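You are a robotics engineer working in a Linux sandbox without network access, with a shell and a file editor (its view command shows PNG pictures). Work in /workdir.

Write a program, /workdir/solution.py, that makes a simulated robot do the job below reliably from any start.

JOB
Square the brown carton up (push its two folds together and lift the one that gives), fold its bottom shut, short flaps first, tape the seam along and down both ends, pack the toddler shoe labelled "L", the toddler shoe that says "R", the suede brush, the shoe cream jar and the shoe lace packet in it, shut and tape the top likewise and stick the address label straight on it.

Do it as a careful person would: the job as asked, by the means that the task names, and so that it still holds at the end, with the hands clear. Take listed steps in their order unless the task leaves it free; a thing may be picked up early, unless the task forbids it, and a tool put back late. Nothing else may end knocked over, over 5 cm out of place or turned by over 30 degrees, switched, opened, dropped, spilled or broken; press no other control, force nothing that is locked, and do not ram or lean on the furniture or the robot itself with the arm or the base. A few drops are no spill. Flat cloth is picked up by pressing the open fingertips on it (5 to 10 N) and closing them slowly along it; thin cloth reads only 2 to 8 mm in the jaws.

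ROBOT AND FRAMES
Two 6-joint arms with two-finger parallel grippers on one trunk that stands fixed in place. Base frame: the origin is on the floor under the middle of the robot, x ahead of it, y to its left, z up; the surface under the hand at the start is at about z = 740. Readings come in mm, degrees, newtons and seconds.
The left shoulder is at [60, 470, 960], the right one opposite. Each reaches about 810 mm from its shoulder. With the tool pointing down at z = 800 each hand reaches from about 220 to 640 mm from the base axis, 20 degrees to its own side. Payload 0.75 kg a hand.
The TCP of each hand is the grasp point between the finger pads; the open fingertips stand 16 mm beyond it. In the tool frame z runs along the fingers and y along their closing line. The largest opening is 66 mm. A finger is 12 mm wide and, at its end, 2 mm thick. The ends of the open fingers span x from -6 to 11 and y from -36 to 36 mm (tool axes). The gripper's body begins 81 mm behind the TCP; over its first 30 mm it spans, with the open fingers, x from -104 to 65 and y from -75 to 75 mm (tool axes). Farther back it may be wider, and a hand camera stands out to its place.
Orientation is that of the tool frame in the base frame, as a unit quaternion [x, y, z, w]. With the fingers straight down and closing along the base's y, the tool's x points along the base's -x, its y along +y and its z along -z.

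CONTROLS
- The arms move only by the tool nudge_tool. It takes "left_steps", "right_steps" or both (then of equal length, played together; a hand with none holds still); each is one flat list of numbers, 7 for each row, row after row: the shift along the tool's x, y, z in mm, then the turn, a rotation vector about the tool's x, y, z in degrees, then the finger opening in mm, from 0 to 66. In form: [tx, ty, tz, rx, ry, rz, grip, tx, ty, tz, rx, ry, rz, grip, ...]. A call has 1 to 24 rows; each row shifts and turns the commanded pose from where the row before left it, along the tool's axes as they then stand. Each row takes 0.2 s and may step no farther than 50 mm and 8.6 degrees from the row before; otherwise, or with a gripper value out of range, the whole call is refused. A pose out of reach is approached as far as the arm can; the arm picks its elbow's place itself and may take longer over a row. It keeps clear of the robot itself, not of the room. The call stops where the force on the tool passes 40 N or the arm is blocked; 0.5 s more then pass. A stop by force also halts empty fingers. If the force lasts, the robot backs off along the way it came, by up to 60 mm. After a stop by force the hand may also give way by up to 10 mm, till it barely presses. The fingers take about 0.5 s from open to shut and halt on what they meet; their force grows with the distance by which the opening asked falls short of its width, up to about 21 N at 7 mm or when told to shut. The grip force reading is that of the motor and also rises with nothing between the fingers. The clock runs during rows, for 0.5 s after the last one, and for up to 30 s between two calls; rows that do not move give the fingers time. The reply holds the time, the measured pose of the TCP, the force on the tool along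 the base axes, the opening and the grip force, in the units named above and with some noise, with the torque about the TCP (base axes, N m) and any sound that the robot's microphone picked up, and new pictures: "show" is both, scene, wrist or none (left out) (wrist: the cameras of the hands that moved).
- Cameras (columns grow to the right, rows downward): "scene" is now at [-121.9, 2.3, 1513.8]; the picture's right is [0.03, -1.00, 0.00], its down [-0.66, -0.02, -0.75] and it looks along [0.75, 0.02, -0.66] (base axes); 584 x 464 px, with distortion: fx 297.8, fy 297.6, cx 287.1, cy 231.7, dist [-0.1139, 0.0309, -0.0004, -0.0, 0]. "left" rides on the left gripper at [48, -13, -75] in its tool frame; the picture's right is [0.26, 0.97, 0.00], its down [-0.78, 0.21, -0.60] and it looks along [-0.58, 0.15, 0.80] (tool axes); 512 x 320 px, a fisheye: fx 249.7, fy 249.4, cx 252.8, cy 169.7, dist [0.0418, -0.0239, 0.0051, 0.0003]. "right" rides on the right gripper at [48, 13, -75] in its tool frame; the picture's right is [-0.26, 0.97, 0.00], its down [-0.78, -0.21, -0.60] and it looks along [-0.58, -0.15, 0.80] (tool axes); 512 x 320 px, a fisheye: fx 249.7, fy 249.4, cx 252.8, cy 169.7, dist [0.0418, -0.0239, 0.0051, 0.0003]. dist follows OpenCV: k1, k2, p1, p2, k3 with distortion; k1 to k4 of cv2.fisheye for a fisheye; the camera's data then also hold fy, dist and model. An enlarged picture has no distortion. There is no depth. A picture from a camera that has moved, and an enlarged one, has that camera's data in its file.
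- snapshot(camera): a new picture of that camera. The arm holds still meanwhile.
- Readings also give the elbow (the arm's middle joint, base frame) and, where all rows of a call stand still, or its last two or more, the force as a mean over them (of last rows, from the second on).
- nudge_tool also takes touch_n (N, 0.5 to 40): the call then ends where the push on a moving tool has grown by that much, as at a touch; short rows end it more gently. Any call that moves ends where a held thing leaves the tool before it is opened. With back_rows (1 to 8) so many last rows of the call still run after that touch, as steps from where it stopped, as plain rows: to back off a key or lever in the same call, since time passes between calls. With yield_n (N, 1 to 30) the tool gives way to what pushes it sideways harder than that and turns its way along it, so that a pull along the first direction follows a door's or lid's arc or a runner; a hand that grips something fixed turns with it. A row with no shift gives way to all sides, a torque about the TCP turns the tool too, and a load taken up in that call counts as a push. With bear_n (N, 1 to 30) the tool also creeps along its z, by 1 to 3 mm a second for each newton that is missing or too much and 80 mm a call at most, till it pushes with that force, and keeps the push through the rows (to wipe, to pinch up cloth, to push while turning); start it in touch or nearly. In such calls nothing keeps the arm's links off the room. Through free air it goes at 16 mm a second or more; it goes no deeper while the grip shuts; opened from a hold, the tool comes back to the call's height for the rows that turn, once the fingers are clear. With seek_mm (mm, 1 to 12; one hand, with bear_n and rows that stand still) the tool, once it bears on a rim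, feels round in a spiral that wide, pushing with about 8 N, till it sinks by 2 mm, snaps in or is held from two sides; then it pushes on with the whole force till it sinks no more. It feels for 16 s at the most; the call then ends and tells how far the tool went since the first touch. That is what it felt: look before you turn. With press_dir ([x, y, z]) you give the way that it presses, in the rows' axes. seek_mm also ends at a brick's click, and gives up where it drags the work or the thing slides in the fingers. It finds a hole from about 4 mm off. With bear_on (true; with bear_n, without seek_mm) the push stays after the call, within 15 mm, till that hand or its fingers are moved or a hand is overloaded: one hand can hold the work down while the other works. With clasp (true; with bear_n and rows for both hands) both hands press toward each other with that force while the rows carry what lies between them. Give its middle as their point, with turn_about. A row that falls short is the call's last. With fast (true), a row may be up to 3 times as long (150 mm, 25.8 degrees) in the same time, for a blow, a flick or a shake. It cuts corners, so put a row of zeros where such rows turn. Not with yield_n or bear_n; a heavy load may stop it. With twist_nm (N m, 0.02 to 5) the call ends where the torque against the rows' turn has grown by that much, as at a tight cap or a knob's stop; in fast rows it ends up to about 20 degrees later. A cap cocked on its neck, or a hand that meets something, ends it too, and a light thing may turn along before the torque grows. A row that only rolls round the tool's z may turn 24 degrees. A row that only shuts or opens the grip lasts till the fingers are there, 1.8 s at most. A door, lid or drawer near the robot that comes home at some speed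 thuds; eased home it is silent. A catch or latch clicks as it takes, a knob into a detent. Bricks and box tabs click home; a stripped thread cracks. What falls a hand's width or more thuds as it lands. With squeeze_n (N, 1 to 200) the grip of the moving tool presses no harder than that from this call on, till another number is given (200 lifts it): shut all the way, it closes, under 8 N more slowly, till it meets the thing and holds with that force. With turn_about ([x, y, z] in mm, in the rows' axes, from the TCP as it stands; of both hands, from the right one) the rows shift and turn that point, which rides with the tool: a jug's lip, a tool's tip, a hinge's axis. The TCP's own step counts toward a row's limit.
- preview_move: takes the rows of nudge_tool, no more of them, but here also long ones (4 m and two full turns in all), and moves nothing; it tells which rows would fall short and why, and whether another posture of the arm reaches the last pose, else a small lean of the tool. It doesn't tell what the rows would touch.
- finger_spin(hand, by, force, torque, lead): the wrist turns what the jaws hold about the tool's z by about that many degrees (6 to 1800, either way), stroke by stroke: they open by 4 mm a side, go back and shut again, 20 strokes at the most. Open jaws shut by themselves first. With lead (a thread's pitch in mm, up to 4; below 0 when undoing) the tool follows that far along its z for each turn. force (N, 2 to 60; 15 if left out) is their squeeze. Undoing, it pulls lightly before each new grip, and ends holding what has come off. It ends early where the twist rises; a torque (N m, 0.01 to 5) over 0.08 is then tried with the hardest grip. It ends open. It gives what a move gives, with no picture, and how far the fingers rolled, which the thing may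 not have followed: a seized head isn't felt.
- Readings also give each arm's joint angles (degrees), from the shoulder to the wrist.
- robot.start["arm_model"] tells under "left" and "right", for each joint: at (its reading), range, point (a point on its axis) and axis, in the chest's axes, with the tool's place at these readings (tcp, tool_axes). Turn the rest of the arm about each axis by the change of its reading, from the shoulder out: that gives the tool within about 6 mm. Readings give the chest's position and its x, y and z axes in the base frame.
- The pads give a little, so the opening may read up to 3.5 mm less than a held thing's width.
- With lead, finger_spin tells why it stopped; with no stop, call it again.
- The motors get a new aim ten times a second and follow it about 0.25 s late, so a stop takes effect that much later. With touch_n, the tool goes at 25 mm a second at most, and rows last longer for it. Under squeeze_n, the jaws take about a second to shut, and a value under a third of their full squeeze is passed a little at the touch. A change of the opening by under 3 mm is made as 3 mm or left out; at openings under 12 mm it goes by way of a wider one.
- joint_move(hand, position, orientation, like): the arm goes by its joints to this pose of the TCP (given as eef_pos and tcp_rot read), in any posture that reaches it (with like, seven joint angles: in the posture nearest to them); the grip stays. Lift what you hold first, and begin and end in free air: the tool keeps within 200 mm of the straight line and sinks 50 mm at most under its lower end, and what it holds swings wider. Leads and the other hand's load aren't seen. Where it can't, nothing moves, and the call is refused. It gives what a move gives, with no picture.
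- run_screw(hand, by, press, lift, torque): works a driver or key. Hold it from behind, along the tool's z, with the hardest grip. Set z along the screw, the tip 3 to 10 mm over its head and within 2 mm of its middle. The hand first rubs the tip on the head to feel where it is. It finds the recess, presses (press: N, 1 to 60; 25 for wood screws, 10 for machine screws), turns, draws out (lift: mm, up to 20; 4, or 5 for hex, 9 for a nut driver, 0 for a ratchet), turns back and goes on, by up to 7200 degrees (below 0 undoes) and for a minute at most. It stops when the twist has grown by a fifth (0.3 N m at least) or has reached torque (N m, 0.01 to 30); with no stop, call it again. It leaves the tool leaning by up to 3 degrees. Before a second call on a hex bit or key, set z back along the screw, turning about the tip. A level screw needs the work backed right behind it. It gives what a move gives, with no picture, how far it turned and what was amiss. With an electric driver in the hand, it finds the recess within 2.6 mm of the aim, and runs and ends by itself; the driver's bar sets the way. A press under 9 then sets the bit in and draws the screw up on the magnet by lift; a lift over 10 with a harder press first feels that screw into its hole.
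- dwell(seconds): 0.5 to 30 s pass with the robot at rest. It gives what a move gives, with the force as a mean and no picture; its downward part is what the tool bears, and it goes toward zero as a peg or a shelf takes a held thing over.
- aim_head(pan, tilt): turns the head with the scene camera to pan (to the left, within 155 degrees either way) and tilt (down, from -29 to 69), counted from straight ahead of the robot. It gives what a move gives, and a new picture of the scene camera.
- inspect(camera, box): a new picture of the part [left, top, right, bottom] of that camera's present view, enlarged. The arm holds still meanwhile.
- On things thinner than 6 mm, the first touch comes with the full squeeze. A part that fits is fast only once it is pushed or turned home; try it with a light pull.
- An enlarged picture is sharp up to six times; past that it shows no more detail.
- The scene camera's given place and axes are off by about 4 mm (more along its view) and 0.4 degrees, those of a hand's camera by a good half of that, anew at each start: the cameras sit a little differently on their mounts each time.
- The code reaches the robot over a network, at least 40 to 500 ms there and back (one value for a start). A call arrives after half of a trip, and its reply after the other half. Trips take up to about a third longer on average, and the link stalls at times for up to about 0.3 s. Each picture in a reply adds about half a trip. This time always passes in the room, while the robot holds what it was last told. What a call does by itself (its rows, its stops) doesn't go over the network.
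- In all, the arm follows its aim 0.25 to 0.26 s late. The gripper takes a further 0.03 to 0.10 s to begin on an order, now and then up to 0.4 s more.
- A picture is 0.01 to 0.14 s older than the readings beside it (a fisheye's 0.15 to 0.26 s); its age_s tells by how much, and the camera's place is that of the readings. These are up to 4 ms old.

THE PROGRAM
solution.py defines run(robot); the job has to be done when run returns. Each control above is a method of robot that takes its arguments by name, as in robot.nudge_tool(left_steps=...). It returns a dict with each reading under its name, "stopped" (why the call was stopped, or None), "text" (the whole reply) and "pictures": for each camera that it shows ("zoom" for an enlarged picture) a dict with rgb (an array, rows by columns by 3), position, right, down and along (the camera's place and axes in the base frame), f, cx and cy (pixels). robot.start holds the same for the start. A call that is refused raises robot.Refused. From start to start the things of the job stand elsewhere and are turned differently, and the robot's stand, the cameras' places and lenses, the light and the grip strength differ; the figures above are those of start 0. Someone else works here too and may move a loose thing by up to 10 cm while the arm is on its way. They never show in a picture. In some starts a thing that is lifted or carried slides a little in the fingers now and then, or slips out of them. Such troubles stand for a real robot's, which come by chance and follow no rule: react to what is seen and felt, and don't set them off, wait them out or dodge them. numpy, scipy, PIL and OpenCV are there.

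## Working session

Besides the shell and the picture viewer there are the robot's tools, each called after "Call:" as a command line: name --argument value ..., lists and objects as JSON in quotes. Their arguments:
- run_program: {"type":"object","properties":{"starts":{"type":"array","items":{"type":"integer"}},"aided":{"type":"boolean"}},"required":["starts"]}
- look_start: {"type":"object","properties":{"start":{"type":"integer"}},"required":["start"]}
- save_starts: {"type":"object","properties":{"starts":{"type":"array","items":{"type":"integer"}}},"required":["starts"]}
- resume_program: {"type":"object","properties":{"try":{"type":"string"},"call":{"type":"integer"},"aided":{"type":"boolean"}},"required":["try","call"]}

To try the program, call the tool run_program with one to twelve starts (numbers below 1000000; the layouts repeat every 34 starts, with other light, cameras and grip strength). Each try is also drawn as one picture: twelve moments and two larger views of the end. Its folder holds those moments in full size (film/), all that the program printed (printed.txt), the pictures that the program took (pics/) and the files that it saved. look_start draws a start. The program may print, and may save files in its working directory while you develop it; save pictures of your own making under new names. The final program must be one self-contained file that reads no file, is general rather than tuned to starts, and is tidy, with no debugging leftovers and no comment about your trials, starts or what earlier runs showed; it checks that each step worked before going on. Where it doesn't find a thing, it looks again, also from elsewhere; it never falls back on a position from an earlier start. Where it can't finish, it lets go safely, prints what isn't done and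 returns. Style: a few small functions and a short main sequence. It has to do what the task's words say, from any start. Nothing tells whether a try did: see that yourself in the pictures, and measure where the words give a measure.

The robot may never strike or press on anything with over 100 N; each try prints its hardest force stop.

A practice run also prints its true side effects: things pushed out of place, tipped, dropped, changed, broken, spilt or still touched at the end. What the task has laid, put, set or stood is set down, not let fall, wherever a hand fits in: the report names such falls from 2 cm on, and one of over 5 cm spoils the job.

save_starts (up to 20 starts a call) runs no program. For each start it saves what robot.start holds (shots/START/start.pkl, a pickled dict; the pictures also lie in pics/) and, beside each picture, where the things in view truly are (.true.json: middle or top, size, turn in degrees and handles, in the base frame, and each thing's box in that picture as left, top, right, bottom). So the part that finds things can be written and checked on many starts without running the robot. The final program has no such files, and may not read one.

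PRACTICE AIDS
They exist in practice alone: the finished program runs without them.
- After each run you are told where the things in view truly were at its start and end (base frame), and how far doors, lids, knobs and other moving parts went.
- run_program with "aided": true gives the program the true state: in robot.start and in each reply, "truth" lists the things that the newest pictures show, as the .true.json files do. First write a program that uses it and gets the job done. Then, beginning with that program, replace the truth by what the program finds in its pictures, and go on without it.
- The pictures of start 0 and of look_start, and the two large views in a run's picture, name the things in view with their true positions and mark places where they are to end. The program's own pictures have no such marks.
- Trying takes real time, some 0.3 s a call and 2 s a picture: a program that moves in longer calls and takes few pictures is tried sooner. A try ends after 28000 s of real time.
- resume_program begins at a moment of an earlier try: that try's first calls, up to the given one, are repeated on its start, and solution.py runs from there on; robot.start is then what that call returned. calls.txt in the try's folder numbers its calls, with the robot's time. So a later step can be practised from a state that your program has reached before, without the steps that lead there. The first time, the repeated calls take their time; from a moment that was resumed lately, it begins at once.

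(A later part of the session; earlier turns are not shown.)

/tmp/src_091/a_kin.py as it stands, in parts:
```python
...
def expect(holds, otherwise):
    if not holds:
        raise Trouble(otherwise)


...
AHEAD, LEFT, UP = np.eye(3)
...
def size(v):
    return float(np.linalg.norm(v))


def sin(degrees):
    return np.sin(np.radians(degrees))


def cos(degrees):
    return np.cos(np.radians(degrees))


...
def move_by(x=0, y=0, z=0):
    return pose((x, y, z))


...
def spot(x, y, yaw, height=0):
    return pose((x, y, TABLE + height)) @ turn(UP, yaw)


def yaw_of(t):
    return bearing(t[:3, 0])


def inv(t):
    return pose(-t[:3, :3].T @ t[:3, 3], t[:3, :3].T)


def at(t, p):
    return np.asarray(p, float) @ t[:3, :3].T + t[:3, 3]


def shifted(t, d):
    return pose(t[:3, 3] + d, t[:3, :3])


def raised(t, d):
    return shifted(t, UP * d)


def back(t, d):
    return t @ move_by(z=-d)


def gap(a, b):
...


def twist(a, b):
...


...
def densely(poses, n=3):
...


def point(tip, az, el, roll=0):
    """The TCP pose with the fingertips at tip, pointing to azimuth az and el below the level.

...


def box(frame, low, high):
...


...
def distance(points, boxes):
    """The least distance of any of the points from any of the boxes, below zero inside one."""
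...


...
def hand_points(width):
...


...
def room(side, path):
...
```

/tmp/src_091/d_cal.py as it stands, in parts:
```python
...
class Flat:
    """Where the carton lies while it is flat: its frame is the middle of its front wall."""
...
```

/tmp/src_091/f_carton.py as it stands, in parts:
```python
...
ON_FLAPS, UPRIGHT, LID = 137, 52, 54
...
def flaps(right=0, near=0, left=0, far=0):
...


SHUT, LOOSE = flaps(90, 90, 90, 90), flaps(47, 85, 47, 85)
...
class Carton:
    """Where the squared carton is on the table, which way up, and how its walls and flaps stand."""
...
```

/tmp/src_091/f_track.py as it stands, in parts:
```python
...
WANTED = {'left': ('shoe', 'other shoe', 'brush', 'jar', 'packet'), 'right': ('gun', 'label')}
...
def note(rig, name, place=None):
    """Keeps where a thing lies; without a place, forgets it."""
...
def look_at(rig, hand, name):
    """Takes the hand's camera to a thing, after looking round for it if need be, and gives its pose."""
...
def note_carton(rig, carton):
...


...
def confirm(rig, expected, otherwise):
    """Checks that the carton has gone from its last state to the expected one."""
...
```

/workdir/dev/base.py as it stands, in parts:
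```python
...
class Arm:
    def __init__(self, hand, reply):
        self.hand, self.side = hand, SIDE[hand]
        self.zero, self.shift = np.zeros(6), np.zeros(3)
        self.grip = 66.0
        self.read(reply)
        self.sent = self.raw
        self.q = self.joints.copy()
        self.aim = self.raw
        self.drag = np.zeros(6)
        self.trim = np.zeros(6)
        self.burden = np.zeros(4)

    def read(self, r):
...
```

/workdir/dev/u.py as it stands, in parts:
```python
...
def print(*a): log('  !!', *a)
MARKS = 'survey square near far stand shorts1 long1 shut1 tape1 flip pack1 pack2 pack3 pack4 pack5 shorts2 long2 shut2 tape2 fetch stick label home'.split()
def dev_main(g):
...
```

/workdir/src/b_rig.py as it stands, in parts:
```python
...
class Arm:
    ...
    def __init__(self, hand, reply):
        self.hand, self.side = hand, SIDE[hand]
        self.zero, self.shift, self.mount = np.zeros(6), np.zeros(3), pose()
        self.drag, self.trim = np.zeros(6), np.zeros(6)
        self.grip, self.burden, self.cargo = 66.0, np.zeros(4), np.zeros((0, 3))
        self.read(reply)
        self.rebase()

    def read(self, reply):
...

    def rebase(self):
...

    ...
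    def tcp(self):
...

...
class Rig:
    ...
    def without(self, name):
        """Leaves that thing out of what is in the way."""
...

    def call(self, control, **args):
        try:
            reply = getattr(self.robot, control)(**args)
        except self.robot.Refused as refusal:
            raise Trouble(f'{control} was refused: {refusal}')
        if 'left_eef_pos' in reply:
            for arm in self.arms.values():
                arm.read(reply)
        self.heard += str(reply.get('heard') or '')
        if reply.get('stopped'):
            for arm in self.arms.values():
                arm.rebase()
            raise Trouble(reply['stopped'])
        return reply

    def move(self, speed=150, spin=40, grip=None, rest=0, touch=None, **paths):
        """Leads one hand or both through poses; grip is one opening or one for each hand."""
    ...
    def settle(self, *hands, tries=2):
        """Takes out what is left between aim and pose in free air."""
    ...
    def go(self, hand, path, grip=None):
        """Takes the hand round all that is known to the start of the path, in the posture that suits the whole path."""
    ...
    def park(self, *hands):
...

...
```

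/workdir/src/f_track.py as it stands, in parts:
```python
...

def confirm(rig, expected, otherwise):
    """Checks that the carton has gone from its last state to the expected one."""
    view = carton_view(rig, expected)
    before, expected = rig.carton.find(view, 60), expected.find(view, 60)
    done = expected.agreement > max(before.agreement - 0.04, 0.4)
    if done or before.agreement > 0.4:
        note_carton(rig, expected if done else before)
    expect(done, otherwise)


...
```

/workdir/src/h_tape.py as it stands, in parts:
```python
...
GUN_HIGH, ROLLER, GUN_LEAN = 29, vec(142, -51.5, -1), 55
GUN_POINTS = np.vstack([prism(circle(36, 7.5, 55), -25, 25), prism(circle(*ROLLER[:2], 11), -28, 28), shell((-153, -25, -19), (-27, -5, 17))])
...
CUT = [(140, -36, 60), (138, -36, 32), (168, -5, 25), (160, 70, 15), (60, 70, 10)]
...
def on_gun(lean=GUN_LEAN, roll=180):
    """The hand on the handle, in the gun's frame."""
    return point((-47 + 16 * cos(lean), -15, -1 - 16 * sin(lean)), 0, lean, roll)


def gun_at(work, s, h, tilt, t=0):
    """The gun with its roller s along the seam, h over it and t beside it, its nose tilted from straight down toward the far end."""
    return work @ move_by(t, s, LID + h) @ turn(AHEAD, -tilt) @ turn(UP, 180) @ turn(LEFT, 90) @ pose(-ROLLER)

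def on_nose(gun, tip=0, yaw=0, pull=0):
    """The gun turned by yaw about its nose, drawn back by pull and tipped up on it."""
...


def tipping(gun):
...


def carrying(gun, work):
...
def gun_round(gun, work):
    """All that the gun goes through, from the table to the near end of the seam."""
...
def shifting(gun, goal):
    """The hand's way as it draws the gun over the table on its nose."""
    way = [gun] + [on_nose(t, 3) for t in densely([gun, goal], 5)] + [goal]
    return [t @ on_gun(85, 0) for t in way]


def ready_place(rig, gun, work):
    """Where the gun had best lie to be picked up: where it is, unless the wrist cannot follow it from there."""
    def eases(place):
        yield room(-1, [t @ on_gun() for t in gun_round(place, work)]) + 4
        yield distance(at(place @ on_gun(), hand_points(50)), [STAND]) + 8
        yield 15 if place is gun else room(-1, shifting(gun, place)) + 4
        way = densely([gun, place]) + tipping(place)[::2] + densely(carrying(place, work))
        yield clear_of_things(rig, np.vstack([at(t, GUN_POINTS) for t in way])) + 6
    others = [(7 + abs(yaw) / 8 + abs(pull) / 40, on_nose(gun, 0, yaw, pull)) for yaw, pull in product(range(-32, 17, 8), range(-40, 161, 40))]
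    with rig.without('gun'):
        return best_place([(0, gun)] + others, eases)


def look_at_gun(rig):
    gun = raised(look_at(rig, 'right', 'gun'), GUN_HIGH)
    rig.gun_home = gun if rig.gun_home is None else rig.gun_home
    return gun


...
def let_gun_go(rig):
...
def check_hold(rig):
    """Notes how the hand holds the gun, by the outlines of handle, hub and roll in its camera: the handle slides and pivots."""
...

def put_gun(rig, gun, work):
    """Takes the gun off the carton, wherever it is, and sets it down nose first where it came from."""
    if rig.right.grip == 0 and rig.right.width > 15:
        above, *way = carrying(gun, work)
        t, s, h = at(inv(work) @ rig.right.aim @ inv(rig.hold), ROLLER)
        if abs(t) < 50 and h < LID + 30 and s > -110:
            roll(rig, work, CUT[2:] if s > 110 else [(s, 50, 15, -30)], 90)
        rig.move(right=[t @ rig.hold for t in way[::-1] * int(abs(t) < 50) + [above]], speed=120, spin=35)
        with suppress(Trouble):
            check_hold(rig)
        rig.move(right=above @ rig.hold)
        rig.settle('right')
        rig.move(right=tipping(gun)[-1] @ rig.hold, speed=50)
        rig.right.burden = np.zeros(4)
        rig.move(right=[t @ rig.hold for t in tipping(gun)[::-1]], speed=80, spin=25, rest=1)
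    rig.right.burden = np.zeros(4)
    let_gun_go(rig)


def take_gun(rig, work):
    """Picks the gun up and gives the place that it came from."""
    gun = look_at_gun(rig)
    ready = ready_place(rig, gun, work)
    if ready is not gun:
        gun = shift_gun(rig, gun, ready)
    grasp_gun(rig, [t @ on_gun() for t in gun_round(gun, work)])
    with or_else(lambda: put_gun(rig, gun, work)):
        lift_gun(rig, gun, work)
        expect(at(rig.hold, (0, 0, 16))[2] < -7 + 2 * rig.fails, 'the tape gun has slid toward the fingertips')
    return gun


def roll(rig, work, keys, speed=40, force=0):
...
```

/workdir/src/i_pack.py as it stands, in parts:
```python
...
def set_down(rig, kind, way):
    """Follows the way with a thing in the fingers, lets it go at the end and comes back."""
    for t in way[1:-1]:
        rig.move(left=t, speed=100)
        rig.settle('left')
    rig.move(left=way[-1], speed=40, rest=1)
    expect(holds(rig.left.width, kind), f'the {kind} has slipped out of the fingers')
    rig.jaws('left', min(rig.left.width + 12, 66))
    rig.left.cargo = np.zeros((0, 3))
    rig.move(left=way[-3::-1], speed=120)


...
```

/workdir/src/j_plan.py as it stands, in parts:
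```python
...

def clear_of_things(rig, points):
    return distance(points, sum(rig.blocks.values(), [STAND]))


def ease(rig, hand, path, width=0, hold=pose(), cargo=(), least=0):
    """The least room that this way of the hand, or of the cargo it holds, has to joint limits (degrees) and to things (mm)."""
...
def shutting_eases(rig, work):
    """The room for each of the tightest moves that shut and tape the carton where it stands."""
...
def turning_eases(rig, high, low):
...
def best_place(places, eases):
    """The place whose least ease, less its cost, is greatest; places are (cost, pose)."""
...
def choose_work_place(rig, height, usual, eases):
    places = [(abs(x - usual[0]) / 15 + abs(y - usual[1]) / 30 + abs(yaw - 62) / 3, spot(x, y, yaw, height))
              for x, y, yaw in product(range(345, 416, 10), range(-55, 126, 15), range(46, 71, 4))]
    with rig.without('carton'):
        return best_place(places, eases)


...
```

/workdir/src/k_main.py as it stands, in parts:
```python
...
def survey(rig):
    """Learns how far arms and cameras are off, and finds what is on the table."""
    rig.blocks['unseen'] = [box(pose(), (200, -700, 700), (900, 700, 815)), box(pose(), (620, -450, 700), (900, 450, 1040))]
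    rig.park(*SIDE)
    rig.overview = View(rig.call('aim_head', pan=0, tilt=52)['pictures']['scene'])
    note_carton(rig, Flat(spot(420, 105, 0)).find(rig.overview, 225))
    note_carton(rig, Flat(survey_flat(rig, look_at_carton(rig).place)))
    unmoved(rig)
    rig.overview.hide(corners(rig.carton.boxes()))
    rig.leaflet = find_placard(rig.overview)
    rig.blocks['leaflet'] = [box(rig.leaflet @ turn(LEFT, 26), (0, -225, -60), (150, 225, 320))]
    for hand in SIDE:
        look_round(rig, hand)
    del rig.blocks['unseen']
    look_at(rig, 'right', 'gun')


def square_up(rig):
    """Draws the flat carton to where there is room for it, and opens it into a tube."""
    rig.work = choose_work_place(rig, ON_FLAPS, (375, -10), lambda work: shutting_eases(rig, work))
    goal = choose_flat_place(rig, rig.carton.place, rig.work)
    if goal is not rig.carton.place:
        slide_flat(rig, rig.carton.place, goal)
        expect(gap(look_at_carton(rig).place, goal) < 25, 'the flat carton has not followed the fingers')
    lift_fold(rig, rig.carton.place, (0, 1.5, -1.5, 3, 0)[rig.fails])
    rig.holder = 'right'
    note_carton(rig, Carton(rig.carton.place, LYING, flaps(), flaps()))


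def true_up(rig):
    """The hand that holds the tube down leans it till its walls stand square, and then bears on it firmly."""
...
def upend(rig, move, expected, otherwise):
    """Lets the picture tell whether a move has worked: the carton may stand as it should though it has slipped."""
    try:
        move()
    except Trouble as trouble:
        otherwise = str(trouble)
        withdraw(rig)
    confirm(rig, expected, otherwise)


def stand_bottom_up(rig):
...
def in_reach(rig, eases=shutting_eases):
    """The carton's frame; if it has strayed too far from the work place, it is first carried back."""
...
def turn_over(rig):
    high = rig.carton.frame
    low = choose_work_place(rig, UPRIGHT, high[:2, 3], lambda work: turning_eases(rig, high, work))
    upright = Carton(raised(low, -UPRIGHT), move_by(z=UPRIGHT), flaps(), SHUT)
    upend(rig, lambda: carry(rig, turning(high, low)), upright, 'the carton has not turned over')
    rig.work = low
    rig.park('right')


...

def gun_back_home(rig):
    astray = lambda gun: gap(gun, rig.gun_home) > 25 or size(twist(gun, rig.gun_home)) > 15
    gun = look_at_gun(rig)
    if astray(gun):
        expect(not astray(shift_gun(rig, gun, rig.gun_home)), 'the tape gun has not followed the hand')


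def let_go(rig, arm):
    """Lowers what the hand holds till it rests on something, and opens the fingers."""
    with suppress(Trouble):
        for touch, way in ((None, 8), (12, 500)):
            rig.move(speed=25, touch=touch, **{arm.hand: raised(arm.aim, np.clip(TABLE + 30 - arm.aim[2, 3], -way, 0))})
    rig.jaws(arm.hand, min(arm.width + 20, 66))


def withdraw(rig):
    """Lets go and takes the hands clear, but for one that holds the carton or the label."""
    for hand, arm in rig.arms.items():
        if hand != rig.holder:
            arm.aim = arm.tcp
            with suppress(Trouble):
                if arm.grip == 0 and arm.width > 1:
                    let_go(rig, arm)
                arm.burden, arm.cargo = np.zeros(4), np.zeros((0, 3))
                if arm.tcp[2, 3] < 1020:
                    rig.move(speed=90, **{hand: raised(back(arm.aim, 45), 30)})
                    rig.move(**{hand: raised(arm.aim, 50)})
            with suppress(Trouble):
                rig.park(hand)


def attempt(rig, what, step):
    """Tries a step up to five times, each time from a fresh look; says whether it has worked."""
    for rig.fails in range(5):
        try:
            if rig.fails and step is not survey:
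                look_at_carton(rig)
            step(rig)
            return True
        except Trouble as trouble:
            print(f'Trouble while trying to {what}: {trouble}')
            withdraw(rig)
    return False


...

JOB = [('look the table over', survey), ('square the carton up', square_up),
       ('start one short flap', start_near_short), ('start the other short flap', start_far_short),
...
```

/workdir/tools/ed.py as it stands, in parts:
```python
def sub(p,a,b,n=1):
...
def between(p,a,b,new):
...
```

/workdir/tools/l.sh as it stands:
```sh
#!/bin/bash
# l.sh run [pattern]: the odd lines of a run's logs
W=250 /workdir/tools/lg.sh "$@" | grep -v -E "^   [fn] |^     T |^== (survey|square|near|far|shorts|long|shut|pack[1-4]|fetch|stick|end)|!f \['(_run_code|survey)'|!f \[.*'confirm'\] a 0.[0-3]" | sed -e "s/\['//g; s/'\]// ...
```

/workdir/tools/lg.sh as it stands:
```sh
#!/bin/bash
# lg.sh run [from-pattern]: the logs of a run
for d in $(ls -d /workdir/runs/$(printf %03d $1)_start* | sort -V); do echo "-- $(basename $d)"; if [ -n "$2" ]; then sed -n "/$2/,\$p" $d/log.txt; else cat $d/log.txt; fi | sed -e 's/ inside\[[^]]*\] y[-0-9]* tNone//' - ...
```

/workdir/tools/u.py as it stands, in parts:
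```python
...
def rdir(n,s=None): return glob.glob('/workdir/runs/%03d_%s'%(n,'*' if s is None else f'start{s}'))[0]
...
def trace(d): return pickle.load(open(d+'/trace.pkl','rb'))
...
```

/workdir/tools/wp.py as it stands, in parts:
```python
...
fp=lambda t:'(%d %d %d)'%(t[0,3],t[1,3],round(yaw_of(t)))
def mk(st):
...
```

```bash
cd /workdir && cp -r src /tmp/src_099 && cat > /tmp/e.py <<'E'
exec(open('/workdir/tools/ed.py').read())
H,K,B,J,T='src/h_tape.py','src/k_main.py','src/b_rig.py','src/j_plan.py','src/f_track.py'
sub(H,'''    return point((-47 + 16 * cos(lean), -15, -1 - 16 * sin(lean)), 0, lean, roll)

''','''    return point((-47 + 16 * cos(lean), -15, -1 - 16 * sin(lean)), 0, lean, roll)


DRAWING = raised(on_gun(85, 0), 8)

''')
sub(H,"return [t @ on_gun(85, 0) for t in way]","return [t @ DRAWING for t in way]")
between(H,"def ready_place","def look_at_gun",'''def drawing_ease(rig, gun, place):
    """The least room that the gun, and the hand that draws it, have on their way to the place."""
    return min(room(-1, shifting(gun, place)) + 4, ease(rig, 'right', densely([gun, place])[1:], 50, DRAWING, GUN_POINTS, -6))


def ready_place(rig, gun, work):
    """Where the gun had best lie to be picked up: where it is, unless the hand cannot follow it from there."""
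    def eases(place):
        yield room(-1, [t @ on_gun() for t in gun_round(place, work)]) + 4
        yield clear_of_things(rig, at(place @ on_gun(), hand_points(50))) + 8
        yield clear_of_things(rig, np.vstack([at(t, GUN_POINTS) for t in tipping(place)[::2] + densely(carrying(place, work))])) + 6
        yield 15 if place is gun else drawing_ease(rig, gun, place)
    others = [(7 + abs(yaw) / 8 + abs(pull) / 40 + aside / 30, shifted(on_nose(gun, 0, yaw, pull), -aside * LEFT))
              for yaw, pull, aside in product(range(-32, 17, 8), range(-40, 161, 40), (0, 30))]
    with rig.without('gun'):
        return best_place([(0, gun)] + others, eases)


''')
between(H,"def put_gun","def take_gun",'''def bring_gun_back(rig, gun, work):
    """Takes the gun off the carton, wherever it is, to just over the place that it came from."""
    above, *way = carrying(gun, work)
    t, s, h = at(inv(work) @ rig.right.aim @ inv(rig.hold), ROLLER)
    if abs(t) < 50 and h < LID + 30 and s > -110:
        roll(rig, work, CUT[2:] if s > 110 else [(s, 50, 15, -30)], 90)
    try:
        rig.move(right=[t @ rig.hold for t in way[::-1] * int(abs(t) < 50) + [above]], speed=120, spin=35)
    except Trouble:
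        rig.right.cargo = at(inv(rig.hold), GUN_POINTS)
        with rig.without('gun'):
            rig.go('right', [t @ rig.hold for t in [above] + tipping(gun)[::-1]])
    with suppress(Trouble):
        check_hold(rig)
    rig.move(right=above @ rig.hold)
    rig.settle('right')


def put_gun(rig, gun, work):
    """Sets the gun down nose first where it came from."""
    if rig.right.grip == 0 and rig.right.width > 15:
        bring_gun_back(rig, gun, work)
        rig.move(right=tipping(gun)[-1] @ rig.hold, speed=50)
        rig.right.unload()
        rig.move(right=[t @ rig.hold for t in tipping(gun)[::-1]], speed=80, spin=25, rest=1)
    rig.right.unload()
    let_gun_go(rig)


''')
sub(B,'''        self.grip, self.burden, self.cargo = 66.0, np.zeros(4), np.zeros((0, 3))
        self.read(reply)
        self.rebase()
''','''        self.grip = 66.0
        self.unload()
        self.read(reply)
        self.rebase()

    def unload(self):
        """The burden is the weight in the hand, with where it acts; the cargo is the outline of what is held."""
        self.burden, self.cargo = np.zeros(4), np.zeros((0, 3))
''')
sub(K,"arm.burden, arm.cargo = np.zeros(4), np.zeros((0, 3))","arm.unload()")
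sub('src/i_pack.py',"rig.left.cargo = np.zeros((0, 3))","rig.left.unload()")
sub(B,'''            for arm in self.arms.values():
                arm.rebase()
''','''            for hand, arm in self.arms.items():
                arm.sent = arm.raw
                if hand + '_steps' in args or hand == args.get('hand'):
                    arm.rebase()
''')
between(K,"def withdraw","def attempt",'''def withdraw(rig):
    """Lets go and takes the hands clear, but for one that holds the carton or the label: a stop has made that one slack."""
    for hand, arm in rig.arms.items():
        if hand == rig.holder:
            with suppress(Trouble):
                rig.move(speed=25, rest=1, **{hand: arm.aim})
            continue
        arm.aim = arm.tcp
        with suppress(Trouble):
            if arm.grip == 0 and arm.width > 1:
                let_go(rig, arm)
            arm.unload()
            if arm.tcp[2, 3] < 1020:
                rig.move(speed=90, **{hand: raised(back(arm.aim, 45), 30)})
                rig.move(**{hand: raised(arm.aim, 50)})
        with suppress(Trouble):
            rig.park(hand)


''')
sub(K,'''    del rig.blocks['unseen']
    look_at(rig, 'right', 'gun')

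''','''    del rig.blocks['unseen']


def make_room(rig):
    """Draws the tape gun aside if the hand could not take it from beside the carton at the usual work place."""
    gun, carton = look_at_gun(rig), box(USUAL, (-88, -123, 0), (88, 123, ON_FLAPS + LID))

    def eases(place):
        yield distance(at(place @ on_gun(85, 0), hand_points(50)), [carton]) + 8
        yield 15 if place is gun else drawing_ease(rig, gun, place)

    with rig.without('gun'):
        aside = best_place([(0, gun)] + [(8 + d / 20, shifted(gun, -d * LEFT)) for d in range(30, 111, 10)], eases)
    if aside is not gun:
        shift_gun(rig, gun, aside)

''')
sub(K,"ON_FLAPS, (375, -10), lambda","ON_FLAPS, USUAL[:2, 3], lambda")
sub(J,"def clear_of_things","USUAL = spot(375, -10, 62)\n\n\ndef clear_of_things")
sub(J,"abs(yaw - 62) / 3","abs(yaw - yaw_of(USUAL)) / 3")
sub(K,"JOB = [('look the table over', survey), (","JOB = [('look the table over', survey), ('make room to work', make_room), (")
between(K,"def gun_back_home","def let_go",'''def gun_back_home(rig):
    """Draws the gun back to where it lay at first, or close by if the carton is in the way."""
    astray = lambda gun: gap(gun, rig.gun_home) > 35 or size(twist(gun, rig.gun_home)) > 15
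    gun = look_at_gun(rig)
    if astray(gun):
        places = [(size(d) / 5, shifted(rig.gun_home, (*d, 0))) for d in product((-12, 0, 12), (-22, -11, 0))]
        with rig.without('gun'):
            goal = best_place(places, lambda place: [drawing_ease(rig, gun, place)])
        expect(not astray(shift_gun(rig, gun, goal)), 'the tape gun has not followed the hand')


''')
sub(K,'''    high = rig.carton.frame
''','''    high = in_reach(rig)
''')
sub(K,'''    confirm(rig, expected, otherwise)

''','''    confirm(rig, expected, otherwise, 0.6)

''')
sub(T,"def confirm(rig, expected, otherwise):","def confirm(rig, expected, otherwise, least=0.4):")
sub(T,"max(before.agreement - 0.04, 0.4)","max(before.agreement - 0.04, least)")
sub('dev/u.py',"'survey square","'survey room square")
E
python3 /tmp/e.py && python3 tools/mk.py u.py,until.py && cat > /tmp/q4.py <<'E'
exec(open('/workdir/tools/wp.py').read().split("if __name__")[0])
for st in map(int,sys.argv[1:] or range(34)):
    rig,F,G=mk(st); g=home=raised(G,29); note_carton(rig,Flat(F)); S=[g]; t0=time.time()
    look_at_gun=lambda rig:S[0]
    def shift_gun(rig,a,b): S[0]=b; note(rig,'gun',raised(b,-29)); return b
    make_room(rig); g=S[0]
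    W=choose_work_place(rig,ON_FLAPS,(375,-10),lambda w:shutting_eases(rig,w))
    with rig.without('carton'): e=int(min(shutting_eases(rig,W)))
    c=Carton(raised(W,-ON_FLAPS), move_by(z=ON_FLAPS), SHUT, flaps()); note_carton(rig,c)
    r=ready_place(rig,g,W); shift_gun(rig,g,r)
    for n in WANTED['left']: note(rig,n)
    low = choose_work_place(rig, UPRIGHT, W[:2, 3], lambda work: turning_eases(rig, W, work))
    note_carton(rig,Carton(raised(low, -UPRIGHT), move_by(z=UPRIGHT), SHUT, SHUT))
    r2=ready_place(rig,r,low); shift_gun(rig,g,r2); rig.gun_home=home; gun_back_home(rig)
    with rig.without('gun'): de=int(drawing_ease(rig,r2,S[0]))
    print(st,'gun',fp(G),'=' if g is home else fp(g),'W',fp(W),e,'ready','=' if r is g else fp(r),'low',fp(low),'=' if r2 is r else fp(r2),'home','=' if S[0] is r2 else (fp(S[0]),de),'%ds'%(time.time()-t0),flush=True)
E
python3 /tmp/q4.py 28 29 5 26 27 17 2 4 > /tmp/a1.txt 2>&1 & python3 /tmp/q4.py 1 6 10 16 18 19 21 25 0 > /tmp/a2.txt 2>&1; wait; cat /tmp/a1.txt /tmp/a2.txt
```

```text
28 gun (474 -173 -8) (474 -213 -8) W (375 -10 62) 14 ready = low (375 -10 62) = home ('(486 -195 -8)', 13) 1s
29 gun (456 -154 -1) (456 -214 -1) W (375 5 62) 13 ready = low (375 5 62) = home ('(456 -176 -1)', 8) 1s
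5 gun (455 -198 5) = W (365 20 62) 9 ready = low (375 20 62) = home = 3s
26 gun (386 -211 5) = W (365 20 62) 9 ready (425 -237 5) low (375 20 62) = home ('(386 -211 5)', 28) 3s
27 gun (418 -230 12) = W (375 5 62) 13 ready = low (375 5 62) = home = 1s
17 gun (587 -212 -2) = W (375 -10 62) 14 ready (500 -241 6) low (375 -10 62) = home ('(587 -212 -2)', 22) 1s
2 gun (359 -308 5) = W (375 -10 62) 14 ready (425 -262 -19) low (375 -10 62) = home ('(359 -308 5)', 19) 1s
4 gun (393 -325 5) = W (375 -10 62) 14 ready (439 -306 -3) low (375 -10 62) = home ('(393 -325 5)', 21) 1s
1 gun (505 -348 5) = W (375 -10 62) 14 ready (521 -307 -11) low (375 -10 62) = home ('(505 -348 5)', 32) 1s
6 gun (443 -360 16) = W (375 -10 58) 10 ready (460 -297 -8) low (375 -10 62) = home ('(443 -360 16)', 25) 3s
10 gun (455 -398 5) = W (375 -10 62) 14 ready (471 -357 -11) low (375 -10 62) = home ('(455 -398 5)', 25) 1s
16 gun (403 -382 5) = W (375 -10 62) 14 ready (431 -323 -19) low (375 -10 62) = home ('(403 -382 5)', 20) 1s
18 gun (464 -392 5) = W (375 -10 62) 14 ready (480 -351 -11) low (375 -10 62) = home ('(464 -392 5)', 26) 1s
19 gun (431 -382 12) = W (375 -10 62) 14 ready (452 -320 -12) low (375 -10 62) = home ('(431 -382 12)', 23) 1s
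21 gun (458 -358 11) = W (375 -10 62) 14 ready (470 -316 -5) low (375 -10 62) = home ('(458 -358 11)', 26) 1s
25 gun (436 -366 5) = W (375 -10 62) 14 ready (452 -325 -11) low (375 -10 62) = home ('(436 -366 5)', 24) 1s
0 gun (478 -304 5) = W (375 -10 62) 14 ready = low (375 -10 62) = home = 1s
```

```bash
cd /workdir && cat dev/until.py; (python3 tools/dry4.py 28 5 17 & python3 tools/dry4.py 29 26 2; wait) 2>&1 | cut -c1-330
```

```text
UNTIL = 'home'
28 t760 cpu12 shift slide label [-42. -35.] az60 [10, 19, 17, 14]
29 t751 cpu12 shift slide label [-42. -35.] az90 [5, 22, 21, 2]
5 t699 cpu11 label [-42. -50.] az60 [12, 22, 27, 26]
26 t736 cpu12 slide shift label [-42. -50.] az60 [12, 22, 12, 19]
2 fold_lying/l/stand:-8 t753 cpu11 slide shift label [-22.  -5.] az40 [14, 30, 30, 27]
17 draw_in/l/lim:0 t811 cpu15 shift other shoe(789 499) pinch:8 brush(712 225) rake:2 brush(640 252) rake:16 label [-42. -35.] az60 [10, 19, 15, 20]
```

Call:
run_program --starts '[96,131]' --aided true

```text
start 96: the program ran to its end; ended at 1027 s after 492 calls; force stops 0; side effects: none; picture: runs/100_start96/film.png
truly, at the start (base frame, mm): toddler shoe middle [440.0, 502.0, 762.0], turned -11.0 degrees; brown carton inside top [427.0, 227.0, 828.0], turned -98.0 degrees; toddler shoe middle [339.0, 399.0, 762.0], turned 8.0 degrees; suede brush middle [439.0, 605.0, 754.0], turned 167.0 degrees; shoe cream jar middle [322.0, 572.0, 759.0], turned -20.0 degrees; shoe lace packet middle [555.0, 435.0, 751.0], turned 75.0 degrees; address label middle [524.0, -363.0, 815.0], turned -122.0 degrees; brown carton back bottom flap middle [355.0, 66.0, 752.0], turned to 0.0 degrees (shut 90.0, open 0.0); brown carton back wall middle [448.0, 53.0, 752.0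], turned to 178.0 degrees (shut 90.0, open 0.0); brown carton front bottom flap middle [378.0, 234.0, 742.0], turned to 0.0 degrees (shut 90.0, open 0.0); brown carton back top flap middle [541.0, 40.0, 752.0], turned to 0.0 degrees (shut 90.0, open 0.0); brown carton left bottom flap middle [387.0, 268.0, 749.0], turned to 0.0 degrees (shut 90.0, open 0.0); red tape gun middle [474.0, -173.0, 769.0], turned -8.0 degrees; brown carton left wall middle [476.0, 256.0, 749.0], turned to 2.0 degrees (shut 90.0, open 0.0); brown carton front top flap middle [564.0, 208.0, 742.0], turned to 0.0 degrees (shut 90.0, open 0.0); brown carton left top flap middle [565.0, 244.0, 749.0], turned to 0.0 degrees (shut 90.0, open 0.0)
truly, at the end (base frame, mm): brown carton middle [349.0, -96.0, 792.0], turned 150.0 degrees; suede brush middle [300.0, -39.0, 761.0], turned -37.0 degrees; shoe lace packet middle [327.0, 7.0, 758.0], turned -30.0 degrees; address label middle [387.0, -67.0, 845.0], turned -119.0 degrees; label feeder middle [546.0, -377.0, 777.0], turned -122.0 degrees
truly, parts that move: brown carton back bottom flap turns from 90 (shut) to 0 (open) degrees: 0 at the start, -2.5 to 90.3 on the way, 90 at the end; brown carton back wall turns from 90 (shut) to 0 (open) degrees: 178 at the start, 84.6 to 178 on the way, 92.3 at the end; brown carton front bottom flap turns from 90 (shut) to 0 (open) degrees: 0 at the start, -1.7 to 90.3 on the way, 90 at the end; brown carton back top flap turns from 90 (shut) to 0 (open) degrees: 0 at the start, 0 to 90.3 on the way, 90.1 at the end; brown carton left bottom flap turns from 90 (shut) to 0 (open) degrees: 0 at the start, 0 to 122.4 on the way, 89.7 at the end; brown carton left wall turns from 90 (shut) to 0 (open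) degrees: 2 at the start, 2 to 95.4 on the way, 87.7 at the end; brown carton front top flap turns from 90 (shut) to 0 (open) degrees: 0 at the start, -2.8 to 90.4 on the way, 90.2 at the end; brown carton left top flap turns from 90 (shut) to 0 (open) degrees: 0 at the start, 0 to 119.6 on the way, 90 at the end

start 131: the program ran to its end; ended at 1063 s after 552 calls; force stops 1, the hardest at 40 N; side effects: none; picture: runs/100_start131/film.png
truly, at the start (base frame, mm): toddler shoe middle [348.0, 482.0, 762.0], turned -11.0 degrees; brown carton inside top [380.0, 196.0, 828.0], turned -85.0 degrees; toddler shoe middle [586.0, 264.0, 762.0], turned 94.0 degrees; suede brush middle [485.0, 428.0, 754.0], turned 140.0 degrees; shoe cream jar middle [406.0, 583.0, 759.0], turned 140.0 degrees; shoe lace packet middle [600.0, 451.0, 751.0], turned 154.0 degrees; address label middle [394.0, -378.0, 815.0], turned -116.0 degrees; brown carton back bottom flap middle [347.0, 23.0, 752.0], turned to 0.0 degrees (shut 90.0, open 0.0); brown carton back wall middle [440.0, 31.0, 752.0], turned to 178.0 degrees (shut 90.0, open 0.0); brown carton front bottom flap middle [331.0, 192.0, 742.0], turned to 0.0 degrees (shut 90.0, open 0.0); brown carton left bottom flap middle [332.0, 227.0, 749.0], turned to 0.0 degrees (shut 90.0, open 0.0); brown carton left wall middle [421.0, 235.0, 749.0], turned to 2.0 degrees (shut 90.0, open 0.0); brown carton back top flap middle [534.0, 40.0, 752.0], turned to 0.0 degrees (shut 90.0, open 0.0); red tape gun middle [456.0, -154.0, 769.0], turned -1.0 degrees; brown carton left top flap middle [511.0, 244.0, 749.0], turned to 0.0 degrees (shut 90.0, open 0.0)
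truly, at the end (base frame, mm): brown carton middle [368.0, -71.0, 792.0], turned 154.0 degrees; brown carton inside top [406.0, 6.0, 748.0], turned 154.0 degrees; suede brush middle [313.0, -17.0, 761.0], turned -26.0 degrees; shoe lace packet middle [335.0, 33.0, 758.0], turned -26.0 degrees; address label middle [396.0, -26.0, 845.0], turned -113.0 degrees; label feeder middle [381.0, -383.0, 777.0], turned -119.0 degrees; middle side bar middle [570.0, -578.0, 760.0], turned -90.0 degrees; top side bar middle [570.0, -638.0, 759.0], turned -90.0 degrees
truly, parts that move: brown carton back bottom flap turns from 90 (shut) to 0 (open) degrees: 0 at the start, -2.5 to 90.3 on the way, 90 at the end; brown carton back wall turns from 90 (shut) to 0 (open) degrees: 178 at the start, 85 to 178 on the way, 92.3 at the end; brown carton front bottom flap turns from 90 (shut) to 0 (open) degrees: 0 at the start, -2.2 to 90.3 on the way, 90 at the end; brown carton left bottom flap turns from 90 (shut) to 0 (open) degrees: 0 at the start, 0 to 121.1 on the way, 89.7 at the end; brown carton left wall turns from 90 (shut) to 0 (open) degrees: 2 at the start, 2 to 95 on the way, 87.7 at the end; brown carton back top flap turns from 90 (shut) to 0 (open) degrees: 0 at the start, -0.4 to 90.3 on the way, 90.1 at the end; brown carton left top flap turns from 90 (shut) to 0 (open) degrees: 0 at the start, 0 to 117 on the way, 89.9 at the end; brown carton front top flap turns from 90 (shut) to 0 (open) degrees: 0 at the start, -2.2 to 90.4 on the way, 90.2 at the end
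```

```bash
cd /workdir && tools/l.sh 100 | grep -v "~ tints" | cut -c1-175
```

```text
-- 100_start96
 > shift_gun (473 -172 -7) (473 -222 -7)
 ~ 
 !n shift_gun gun (473 -222 -7) moved 50 err [ 0.7 -1.5 0. ]
== room 47 t 90.1
 > slide_flat (470 221 -8) (475 161 -10)
 !f square_up:look_at_carton a 0.86 (475 173 -9) moved 48 err [-0.9 0.5 -0.4]
 !f lift_fold:opened a 0.89 (480 183 -10) moved 3 err [-0.4 72.7 -0.9] [0 0 0 0] sh -61.3
== stand 122 t 242.5
 ~ [2 0 0 0] | | r(24) | | [5 0 -2 1] | | rrr | rrr | | [6 0 -2 0] | | r | | S | [11 2 0 0]
 !f confirm_flaps:confirm a 0.59 (375 -18 63) moved 8 err [-0.6 3.1 -0.1] [47 85 47 85] sh -3.2
== tape1 208 t 449.6
 > carry
== flip 225 t 490.3
 > pick shoe (338 399 -170) 0
 > pick other shoe (442 500 -13) 0
 > pick brush (440 606 168) 0
 > pick jar (323 575 4) 0
 > pick packet (557 436 76) 0
 in box [(' shoe', -29, -49, -23, 0), (' shoe', 39, -43, -23, 0), ('brush', -59, 71, -31, 0), ('m jar', 63, 52, -26, 0), ('acket', -6, 69, -34, 0)]
== pack5 342 t 688.1
 !f confirm_flaps:confirm a 0.66 (380 -17 59) moved 14 err [ 0.4 -0.5 -0.1] [ 0 68 0 75] sh 1.8
 !f confirm_flaps:confirm a 0.81 (380 -17 59) moved 14 err [ 0.4 0. -0. ] [ 0 88 48 86] sh 1.6
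 !f confirm_flaps:confirm a 0.57 (382 -15 60) moved 2 err [0.5 0.4 0.5] [ 0 88 48 86] sh 1.9
 ~ [2 -2 -1 0] | | r(24) | | [6 0 0 1] | | rrr | rrr | | [9 0 -1 0] | | r | | S | [9 1 0 0]
== tape2 432 t 905.6
== label 475 t 992.6
 > shift_gun (471 -222 -5) (485 -194 -7)
 ~ 
 !n shift_gun gun (485 -194 -7) moved 31 err [-0.4 -0.6 1. ]
== home 488 t 1019.5
-- 100_start131
 > shift_gun (454 -151 -1) (454 -211 -1)
 ~ 
 !n shift_gun gun (454 -211 -1) moved 60 err [-0.6 0.9 0.4]
== room 51 t 88.2
 > slide_flat (425 202 5) (400 192 0)
 !f square_up:look_at_carton a 0.87 (406 192 0) moved 20 err [-0.1 2.7 0.1]
 !f lift_fold:opened a 0.88 (408 201 -1) moved 1 err [-2.6 74.1 -0.8] [0 0 0 0] sh -61.6
 #72 STOP attempt:square_up:lift_fold:move stopped in row 1 (left hand): the force on the tool passed its limit at 40 N
 !! square the carton up: stopped in row 1 (left hand): the force on the tool passed its limit at 40 N
 > slide_flat (410 274 -2) (400 224 0)
 !f slide_flat:unmoved a 0.66 (400 291 7) moved 19 err [-15.6 18. 8.9]
 !! square the carton up: the carton has been moved
 > slide_flat (416 278 -3) (400 218 0)
 !f square_up:look_at_carton a 0.87 (399 222 0) moved 57 err [ 0.9 3. -0.5]
 !f lift_fold:opened a 0.88 (403 232 0) moved 4 err [ 1. 75.7 -0.6] [0 0 0 0] sh -59.9
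== stand 161 t 292.0
 ~ [2 -2 -1 0] | | r(24) | | [5 -1 -2 1] | | rrr | rrr | | [4 0 -4 0] | | r | | S | [4 0 -2 0]
 !f confirm_flaps:confirm a 0.55 (381 -10 64) moved 8 err [ 2.2 2.9 -0.7] [47 85 47 85] sh -3.0
== tape1 247 t 489.9
 > carry
 > carry
== flip 276 t 548.6
 > pick shoe (350 483 -13) -10
 !n look_closely shoe (394 520 -2) moved 57 err [ 1.2 1.8 -3.3]
 !! pack the first thing: the shoe is not where it was
 > pick shoe (395 521 -2) 0
 !n take_stock jar (410 589 4) moved 4 err [ 0.8 -7.3 0. ]
 > pick other shoe (585 268 -85) 0
 > pick brush (487 431 143) 0
 > pick jar (408 587 6) 0
 > pick packet (602 453 153) 0
 in box [(' shoe', 33, -49, -23, 0), (' shoe', -38, -43, -23, 0), ('brush', -62, 71, -31, 0), ('m jar', 60, 59, -26, 0), ('acket', -8, 72, -34, 0)]
== pack5 405 t 747.9
 !f confirm_flaps:confirm a 0.67 (394 -3 59) moved 13 err [2.2 0.5 0.2] [ 0 68 0 75] sh 2.4
 !f confirm_flaps:confirm a 0.86 (394 -3 59) moved 13 err [2.1 0.8 0.3] [ 0 88 48 86] sh 2.3
 ~ [1 -2 -1 0] | | r(24) | | [4 0 -1 1] | | rrr | rrr | | [4 0 -2 0] | | r | | S | [14 3 0 0]
== tape2 492 t 950.5
== label 534 t 1029.8
 > shift_gun (453 -211 0) (466 -173 -1)
 ~ 
 !n shift_gun gun (466 -173 -1) moved 40 err [-3.7 4.7 1.4]
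== home 548 t 1055.9
```

View /workdir/runs/100_start131/film.png

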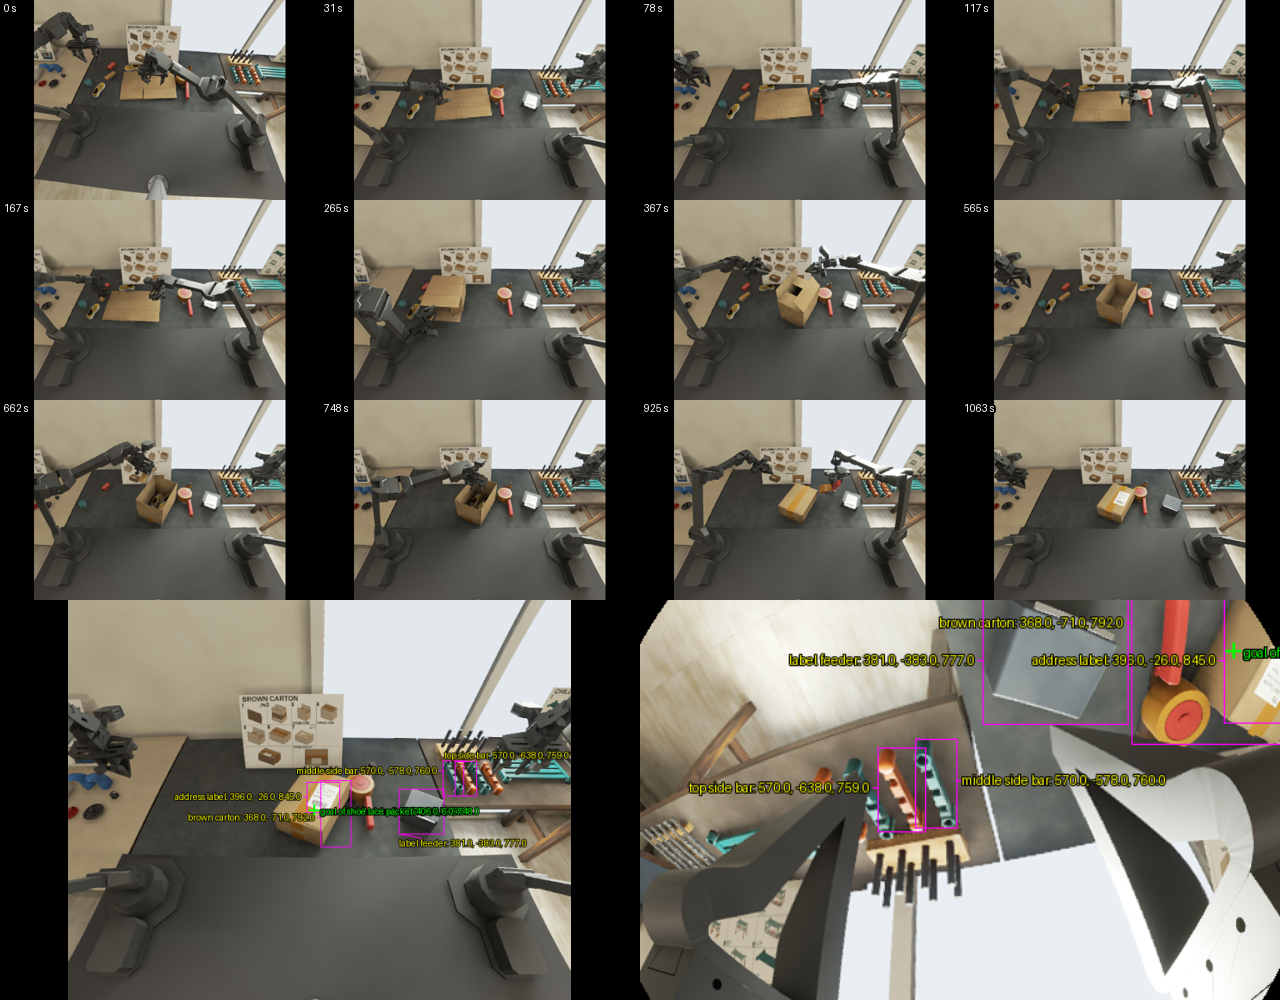

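```bash
cd /workdir && cat tools/tv.py; python3 tools/tv.py 100 131 66 74 | cut -c1-260
```

```text
"""tv.py run start from to: calls with each moved hand's offset from its aim (calibrated-free), joint deviation and the truth"""
exec(open('/workdir/tools/u.py').read())
d=rdir(int(sys.argv[1]),sys.argv[2]); T=trace(d); a,b=map(int,sys.argv[3:5]); last=None
def fl(tr):
    o=[]
    for t in tr:
        if 'carton' in t['name'] and 'inside' not in t['name']:
            n=t['name'][13:].replace(' flap','').replace('back','K').replace('front','F').replace('left','L').replace('right','R').replace(' bottom','b').replace(' top','t').replace(' wall','w')
            if 'now' not in t: o.append('%s y%.0f t%s'%([int(x) for x in t['centre']],t['yaw'],t['tilt']))
            elif abs(t['now'])>=1 and n not in('Kw','Rw'): o.append('%s=%.0f'%(n,t['now']))
    return ' '.join(sorted(o))
for e in T:
    if a<=e['n']<=b:
        s='%d %s %s'%(e['n'],e['name'][:5],'/'.join(x for x in e['at'] if x not in('move','dev_main') and not x.startswith('st_'))[-22:]); r=e['r']
        for h,side in SIDE.items():
            if h+'_eef_pos' in r and (last is None or e['n']==a or size(e['q'][h]-last['q'][h])>1e-6 or r['stopped']):
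                q=np.delete(r[h+'_joint angles'],2); off=(arm_frames(side,q)[-1]-arm_frames(side,e['q'][h])[-1])[:3,3]
                s+=' |%s %s off %s F %s q3 %d q5 %d'%(h[0],e['aim'][h][:3,3].astype(int),off.round().astype(int),np.round(r[h+'_contact_force']).astype(int),q[2],q[4])
        print(s.replace('[ ','[').replace('  ',' ').replace('  ',' '),fl(r.get('truth',[])) if e['pics'] else '',r.get('heard') or '',(r.get('stopped') or '')[:90])
    last=e
66 nudge re_up/lift_fold/settle |l [396 329 769] off [0 0 -1] F [0 0 3] q3 121 q5 36 |r [397 -89 778] off [0 -1 -2] F [-7 -8 2] q3 91 q5 40   
67 nudge pt/square_up/lift_fold |l [396 329 751] off [-1 1 4] F [-8 6 20] q3 121 q5 35 |r [397 -89 760] off [0 0 1] F [-6 -8 10] q3 91 q5 39   
68 nudge pt/square_up/lift_fold |l [396 329 755] off [-1 3 0] F [1 4 0] q3 121 q5 35 |r [397 -54 772] off [4 -4 0] F [-9 -15 5] q3 83 q5 43   
69 nudge pt/square_up/lift_fold |l [395 324 756] off [4 7 0] F [3 7 -5] q3 121 q5 34 |r [391 -37 852] off [5 -7 -3] F [9 2 -2] q3 92 q5 33   
70 inspe carton_view/dev_f/zoom Lw=28 [411, 202, 742] y-90 t0  
71 nudge pt/square_up/lift_fold |l [396 334 783] off [0 1 -2] F [0 1 2] q3 123 q5 49 |r [387 99 931] off [6 -2 12] F [-5 -12 5] q3 59 q5 44   
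72 nudge pt/square_up/lift_fold |l [396 334 783] off [-1 2 -2] F [1 0 0] q3 123 q5 49 |r [384 90 899] off [7 7 44] F [-1 -1 2] q3 58 q5 44   stopped in row 1 (left hand): the force on the tool passed its limit at 40 N (the readings
73 nudge attempt/withdraw |l [395 366 845] off [2 -1 4] F [-1 -1 -5] q3 123 q5 57 |r [392 97 943] off [0 0 0] F [0 0 1] q3 58 q5 44   
74 nudge attempt/withdraw |l [395 366 895] off [2 0 5] F [-1 -2 -6] q3 120 q5 63   
```

```bash
cd /workdir && python3 - <<'E'
exec(open('/workdir/tools/u.py').read())
for e in trace(rdir(100,131)):
    if e['n'] in (71,72): print(e['n'],e['r']['time_s'],e['r']['text'][:700],'\n')
E
grep -n "opened" runs/100_start96/log.txt | head -2;  python3 tools/tv.py 100 96 63 70 | cut -c1-200; python3 tools/tv.py 100 131 108 114 | cut -c1-200; ls runs/100_start131/film | head -20
```

```text
71 125.7 time_s: 125.7
left_eef_pos: [389.0, 328.5, 779.6]
left_tcp_rot: [0.02, 0.935, -0.354, -0.016]
left_contact_force: [0.0, 0.9, 1.5]
left_wrist_torque: [0.22, -0.13, 0.18]
left_gripper_width: 0.0
left_gripper_force: 25.2
left_joint angles: [1.6, 28.9, 0.0, 123.1, 60.6, 49.5, -50.6]
left_elbow: [257.1, 464.1, 1194.0]
right_eef_pos: [391.9, 92.2, 946.6]
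right_tcp_rot: [-0.014, 0.949, 0.25, 0.192]
right_contact_force: [-4.6, -12.3, 4.9]
right_wrist_torque: [0.04, -0.18, 0.09]
right_gripper_width: 59.4
right_gripper_force: 0.0
right_joint angles: [60.8, 39.8, 0.0, 59.0, -6.3, 44.8, 62.1]
right_elbow: [175.8, -262.0, 1152.0]
left joints allow a turn about the tool's z of: [120.0, -220.0]
right joint 

72 126.6 time_s: 126.6
left_eef_pos: [389.1, 329.6, 779.5]
left_tcp_rot: [0.018, 0.935, -0.355, -0.015]
left_contact_force: [1.4, 0.3, -0.2]
left_wrist_torque: [-0.13, 0.08, -0.05]
left_gripper_width: 0.0
left_gripper_force: 25.9
left_joint angles: [1.4, 28.9, 0.0, 123.2, 60.5, 49.6, -50.6]
left_elbow: [257.1, 464.9, 1194.0]
right_eef_pos: [391.6, 92.8, 946.5]
right_tcp_rot: [-0.015, 0.949, 0.25, 0.193]
right_contact_force: [-1.2, -1.3, 1.6]
right_wrist_torque: [-0.17, 0.13, -0.04]
right_gripper_width: 59.5
right_gripper_force: 0.0
right_joint angles: [60.9, 39.8, 0.0, 58.9, -6.4, 44.9, 62.1]
right_elbow: [175.8, -262.0, 1152.0]
right joints allow a turn about the tool's z of: [110.0, -230.0]
chest p 

22:  !f ['lift_fold', 'opened'] a 0.89 (480 183 -10) moved 3 err [-0.4 72.7 -0.9] [0 0 0 0] sh -61.3
63 nudge pt/square_up/lift_fold |l [485 303 756] off [4 10 0] F [3 5 -3] q3 96 q5 47 |r [422 -50 854] off [5 -6 -1] F [7 2 -2] q3 88 q5 33   
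64 inspe carton_view/dev_f/zoom Lw=30 [481, 185, 743] y-99 t1  
65 nudge pt/square_up/lift_fold |l [487 314 783] off [-1 2 -2] F [-8 2 1] q3 95 q5 60 |r [440 84 931] off [4 -2 12] F [-7 -14 5] q3 44 q5 52   
66 nudge pt/square_up/lift_fold |r [437 76 898] off [5 5 43] F [7 11 28] q3 45 q5 52   
67 nudge pt/square_up/lift_fold |l [500 385 901] off [0 -1 -1] F [-1 -1 -6] q3 89 q5 77   
68 inspe carton_view/dev_f/zoom Lw=88 [480, 184, 742] y-99 t0  
69 nudge art_near_short/true_up |r [438 82 898] off [5 4 45] F [-6 -13 17] q3 42 q5 54   
70 inspe carton_view/dev_f/zoom Lw=90 [480, 184, 742] y-99 t0  
108 nudge pt/square_up/lift_fold |l [388 359 755] off [-1 1 1] F [-2 4 0] q3 124 q5 35 |r [391 -24 771] off [2 -6 -2] F [-9 -16 3] q3 78 q5 45   
109 nudge pt/square_up/lift_fold |l [387 355 756] off [1 5 0] F [0 6 -2] q3 124 q5 35 |r [385 -6 852] off [7 -7 1] F [9 2 1] q3 86 q5 35   
110 inspe carton_view/dev_f/zoom Lw=31 [403, 230, 742] y-89 t0  
111 nudge pt/square_up/lift_fold |l [388 364 782] off [-3 1 -2] F [-5 0 2] q3 125 q5 50 |r [380 129 931] off [5 -2 12] F [-6 -15 3] q3 46 q5 50   
112 nudge pt/square_up/lift_fold |r [378 121 898] off [7 6 43] F [7 10 26] q3 48 q5 49   
113 nudge pt/square_up/lift_fold |l [388 435 901] off [0 0 1] F [-1 -1 -5] q3 119 q5 70   
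114 inspe carton_view/dev_f/zoom Lw=90 [402, 228, 742] y-89 t0  
00_0s.png
01_31s.png
02_78s.png
03_117s.png
04_167s.png
05_265s.png
06_367s.png
07_565s.png
08_662s.png
09_748s.png
10_925s.png
11_1063s.png
```

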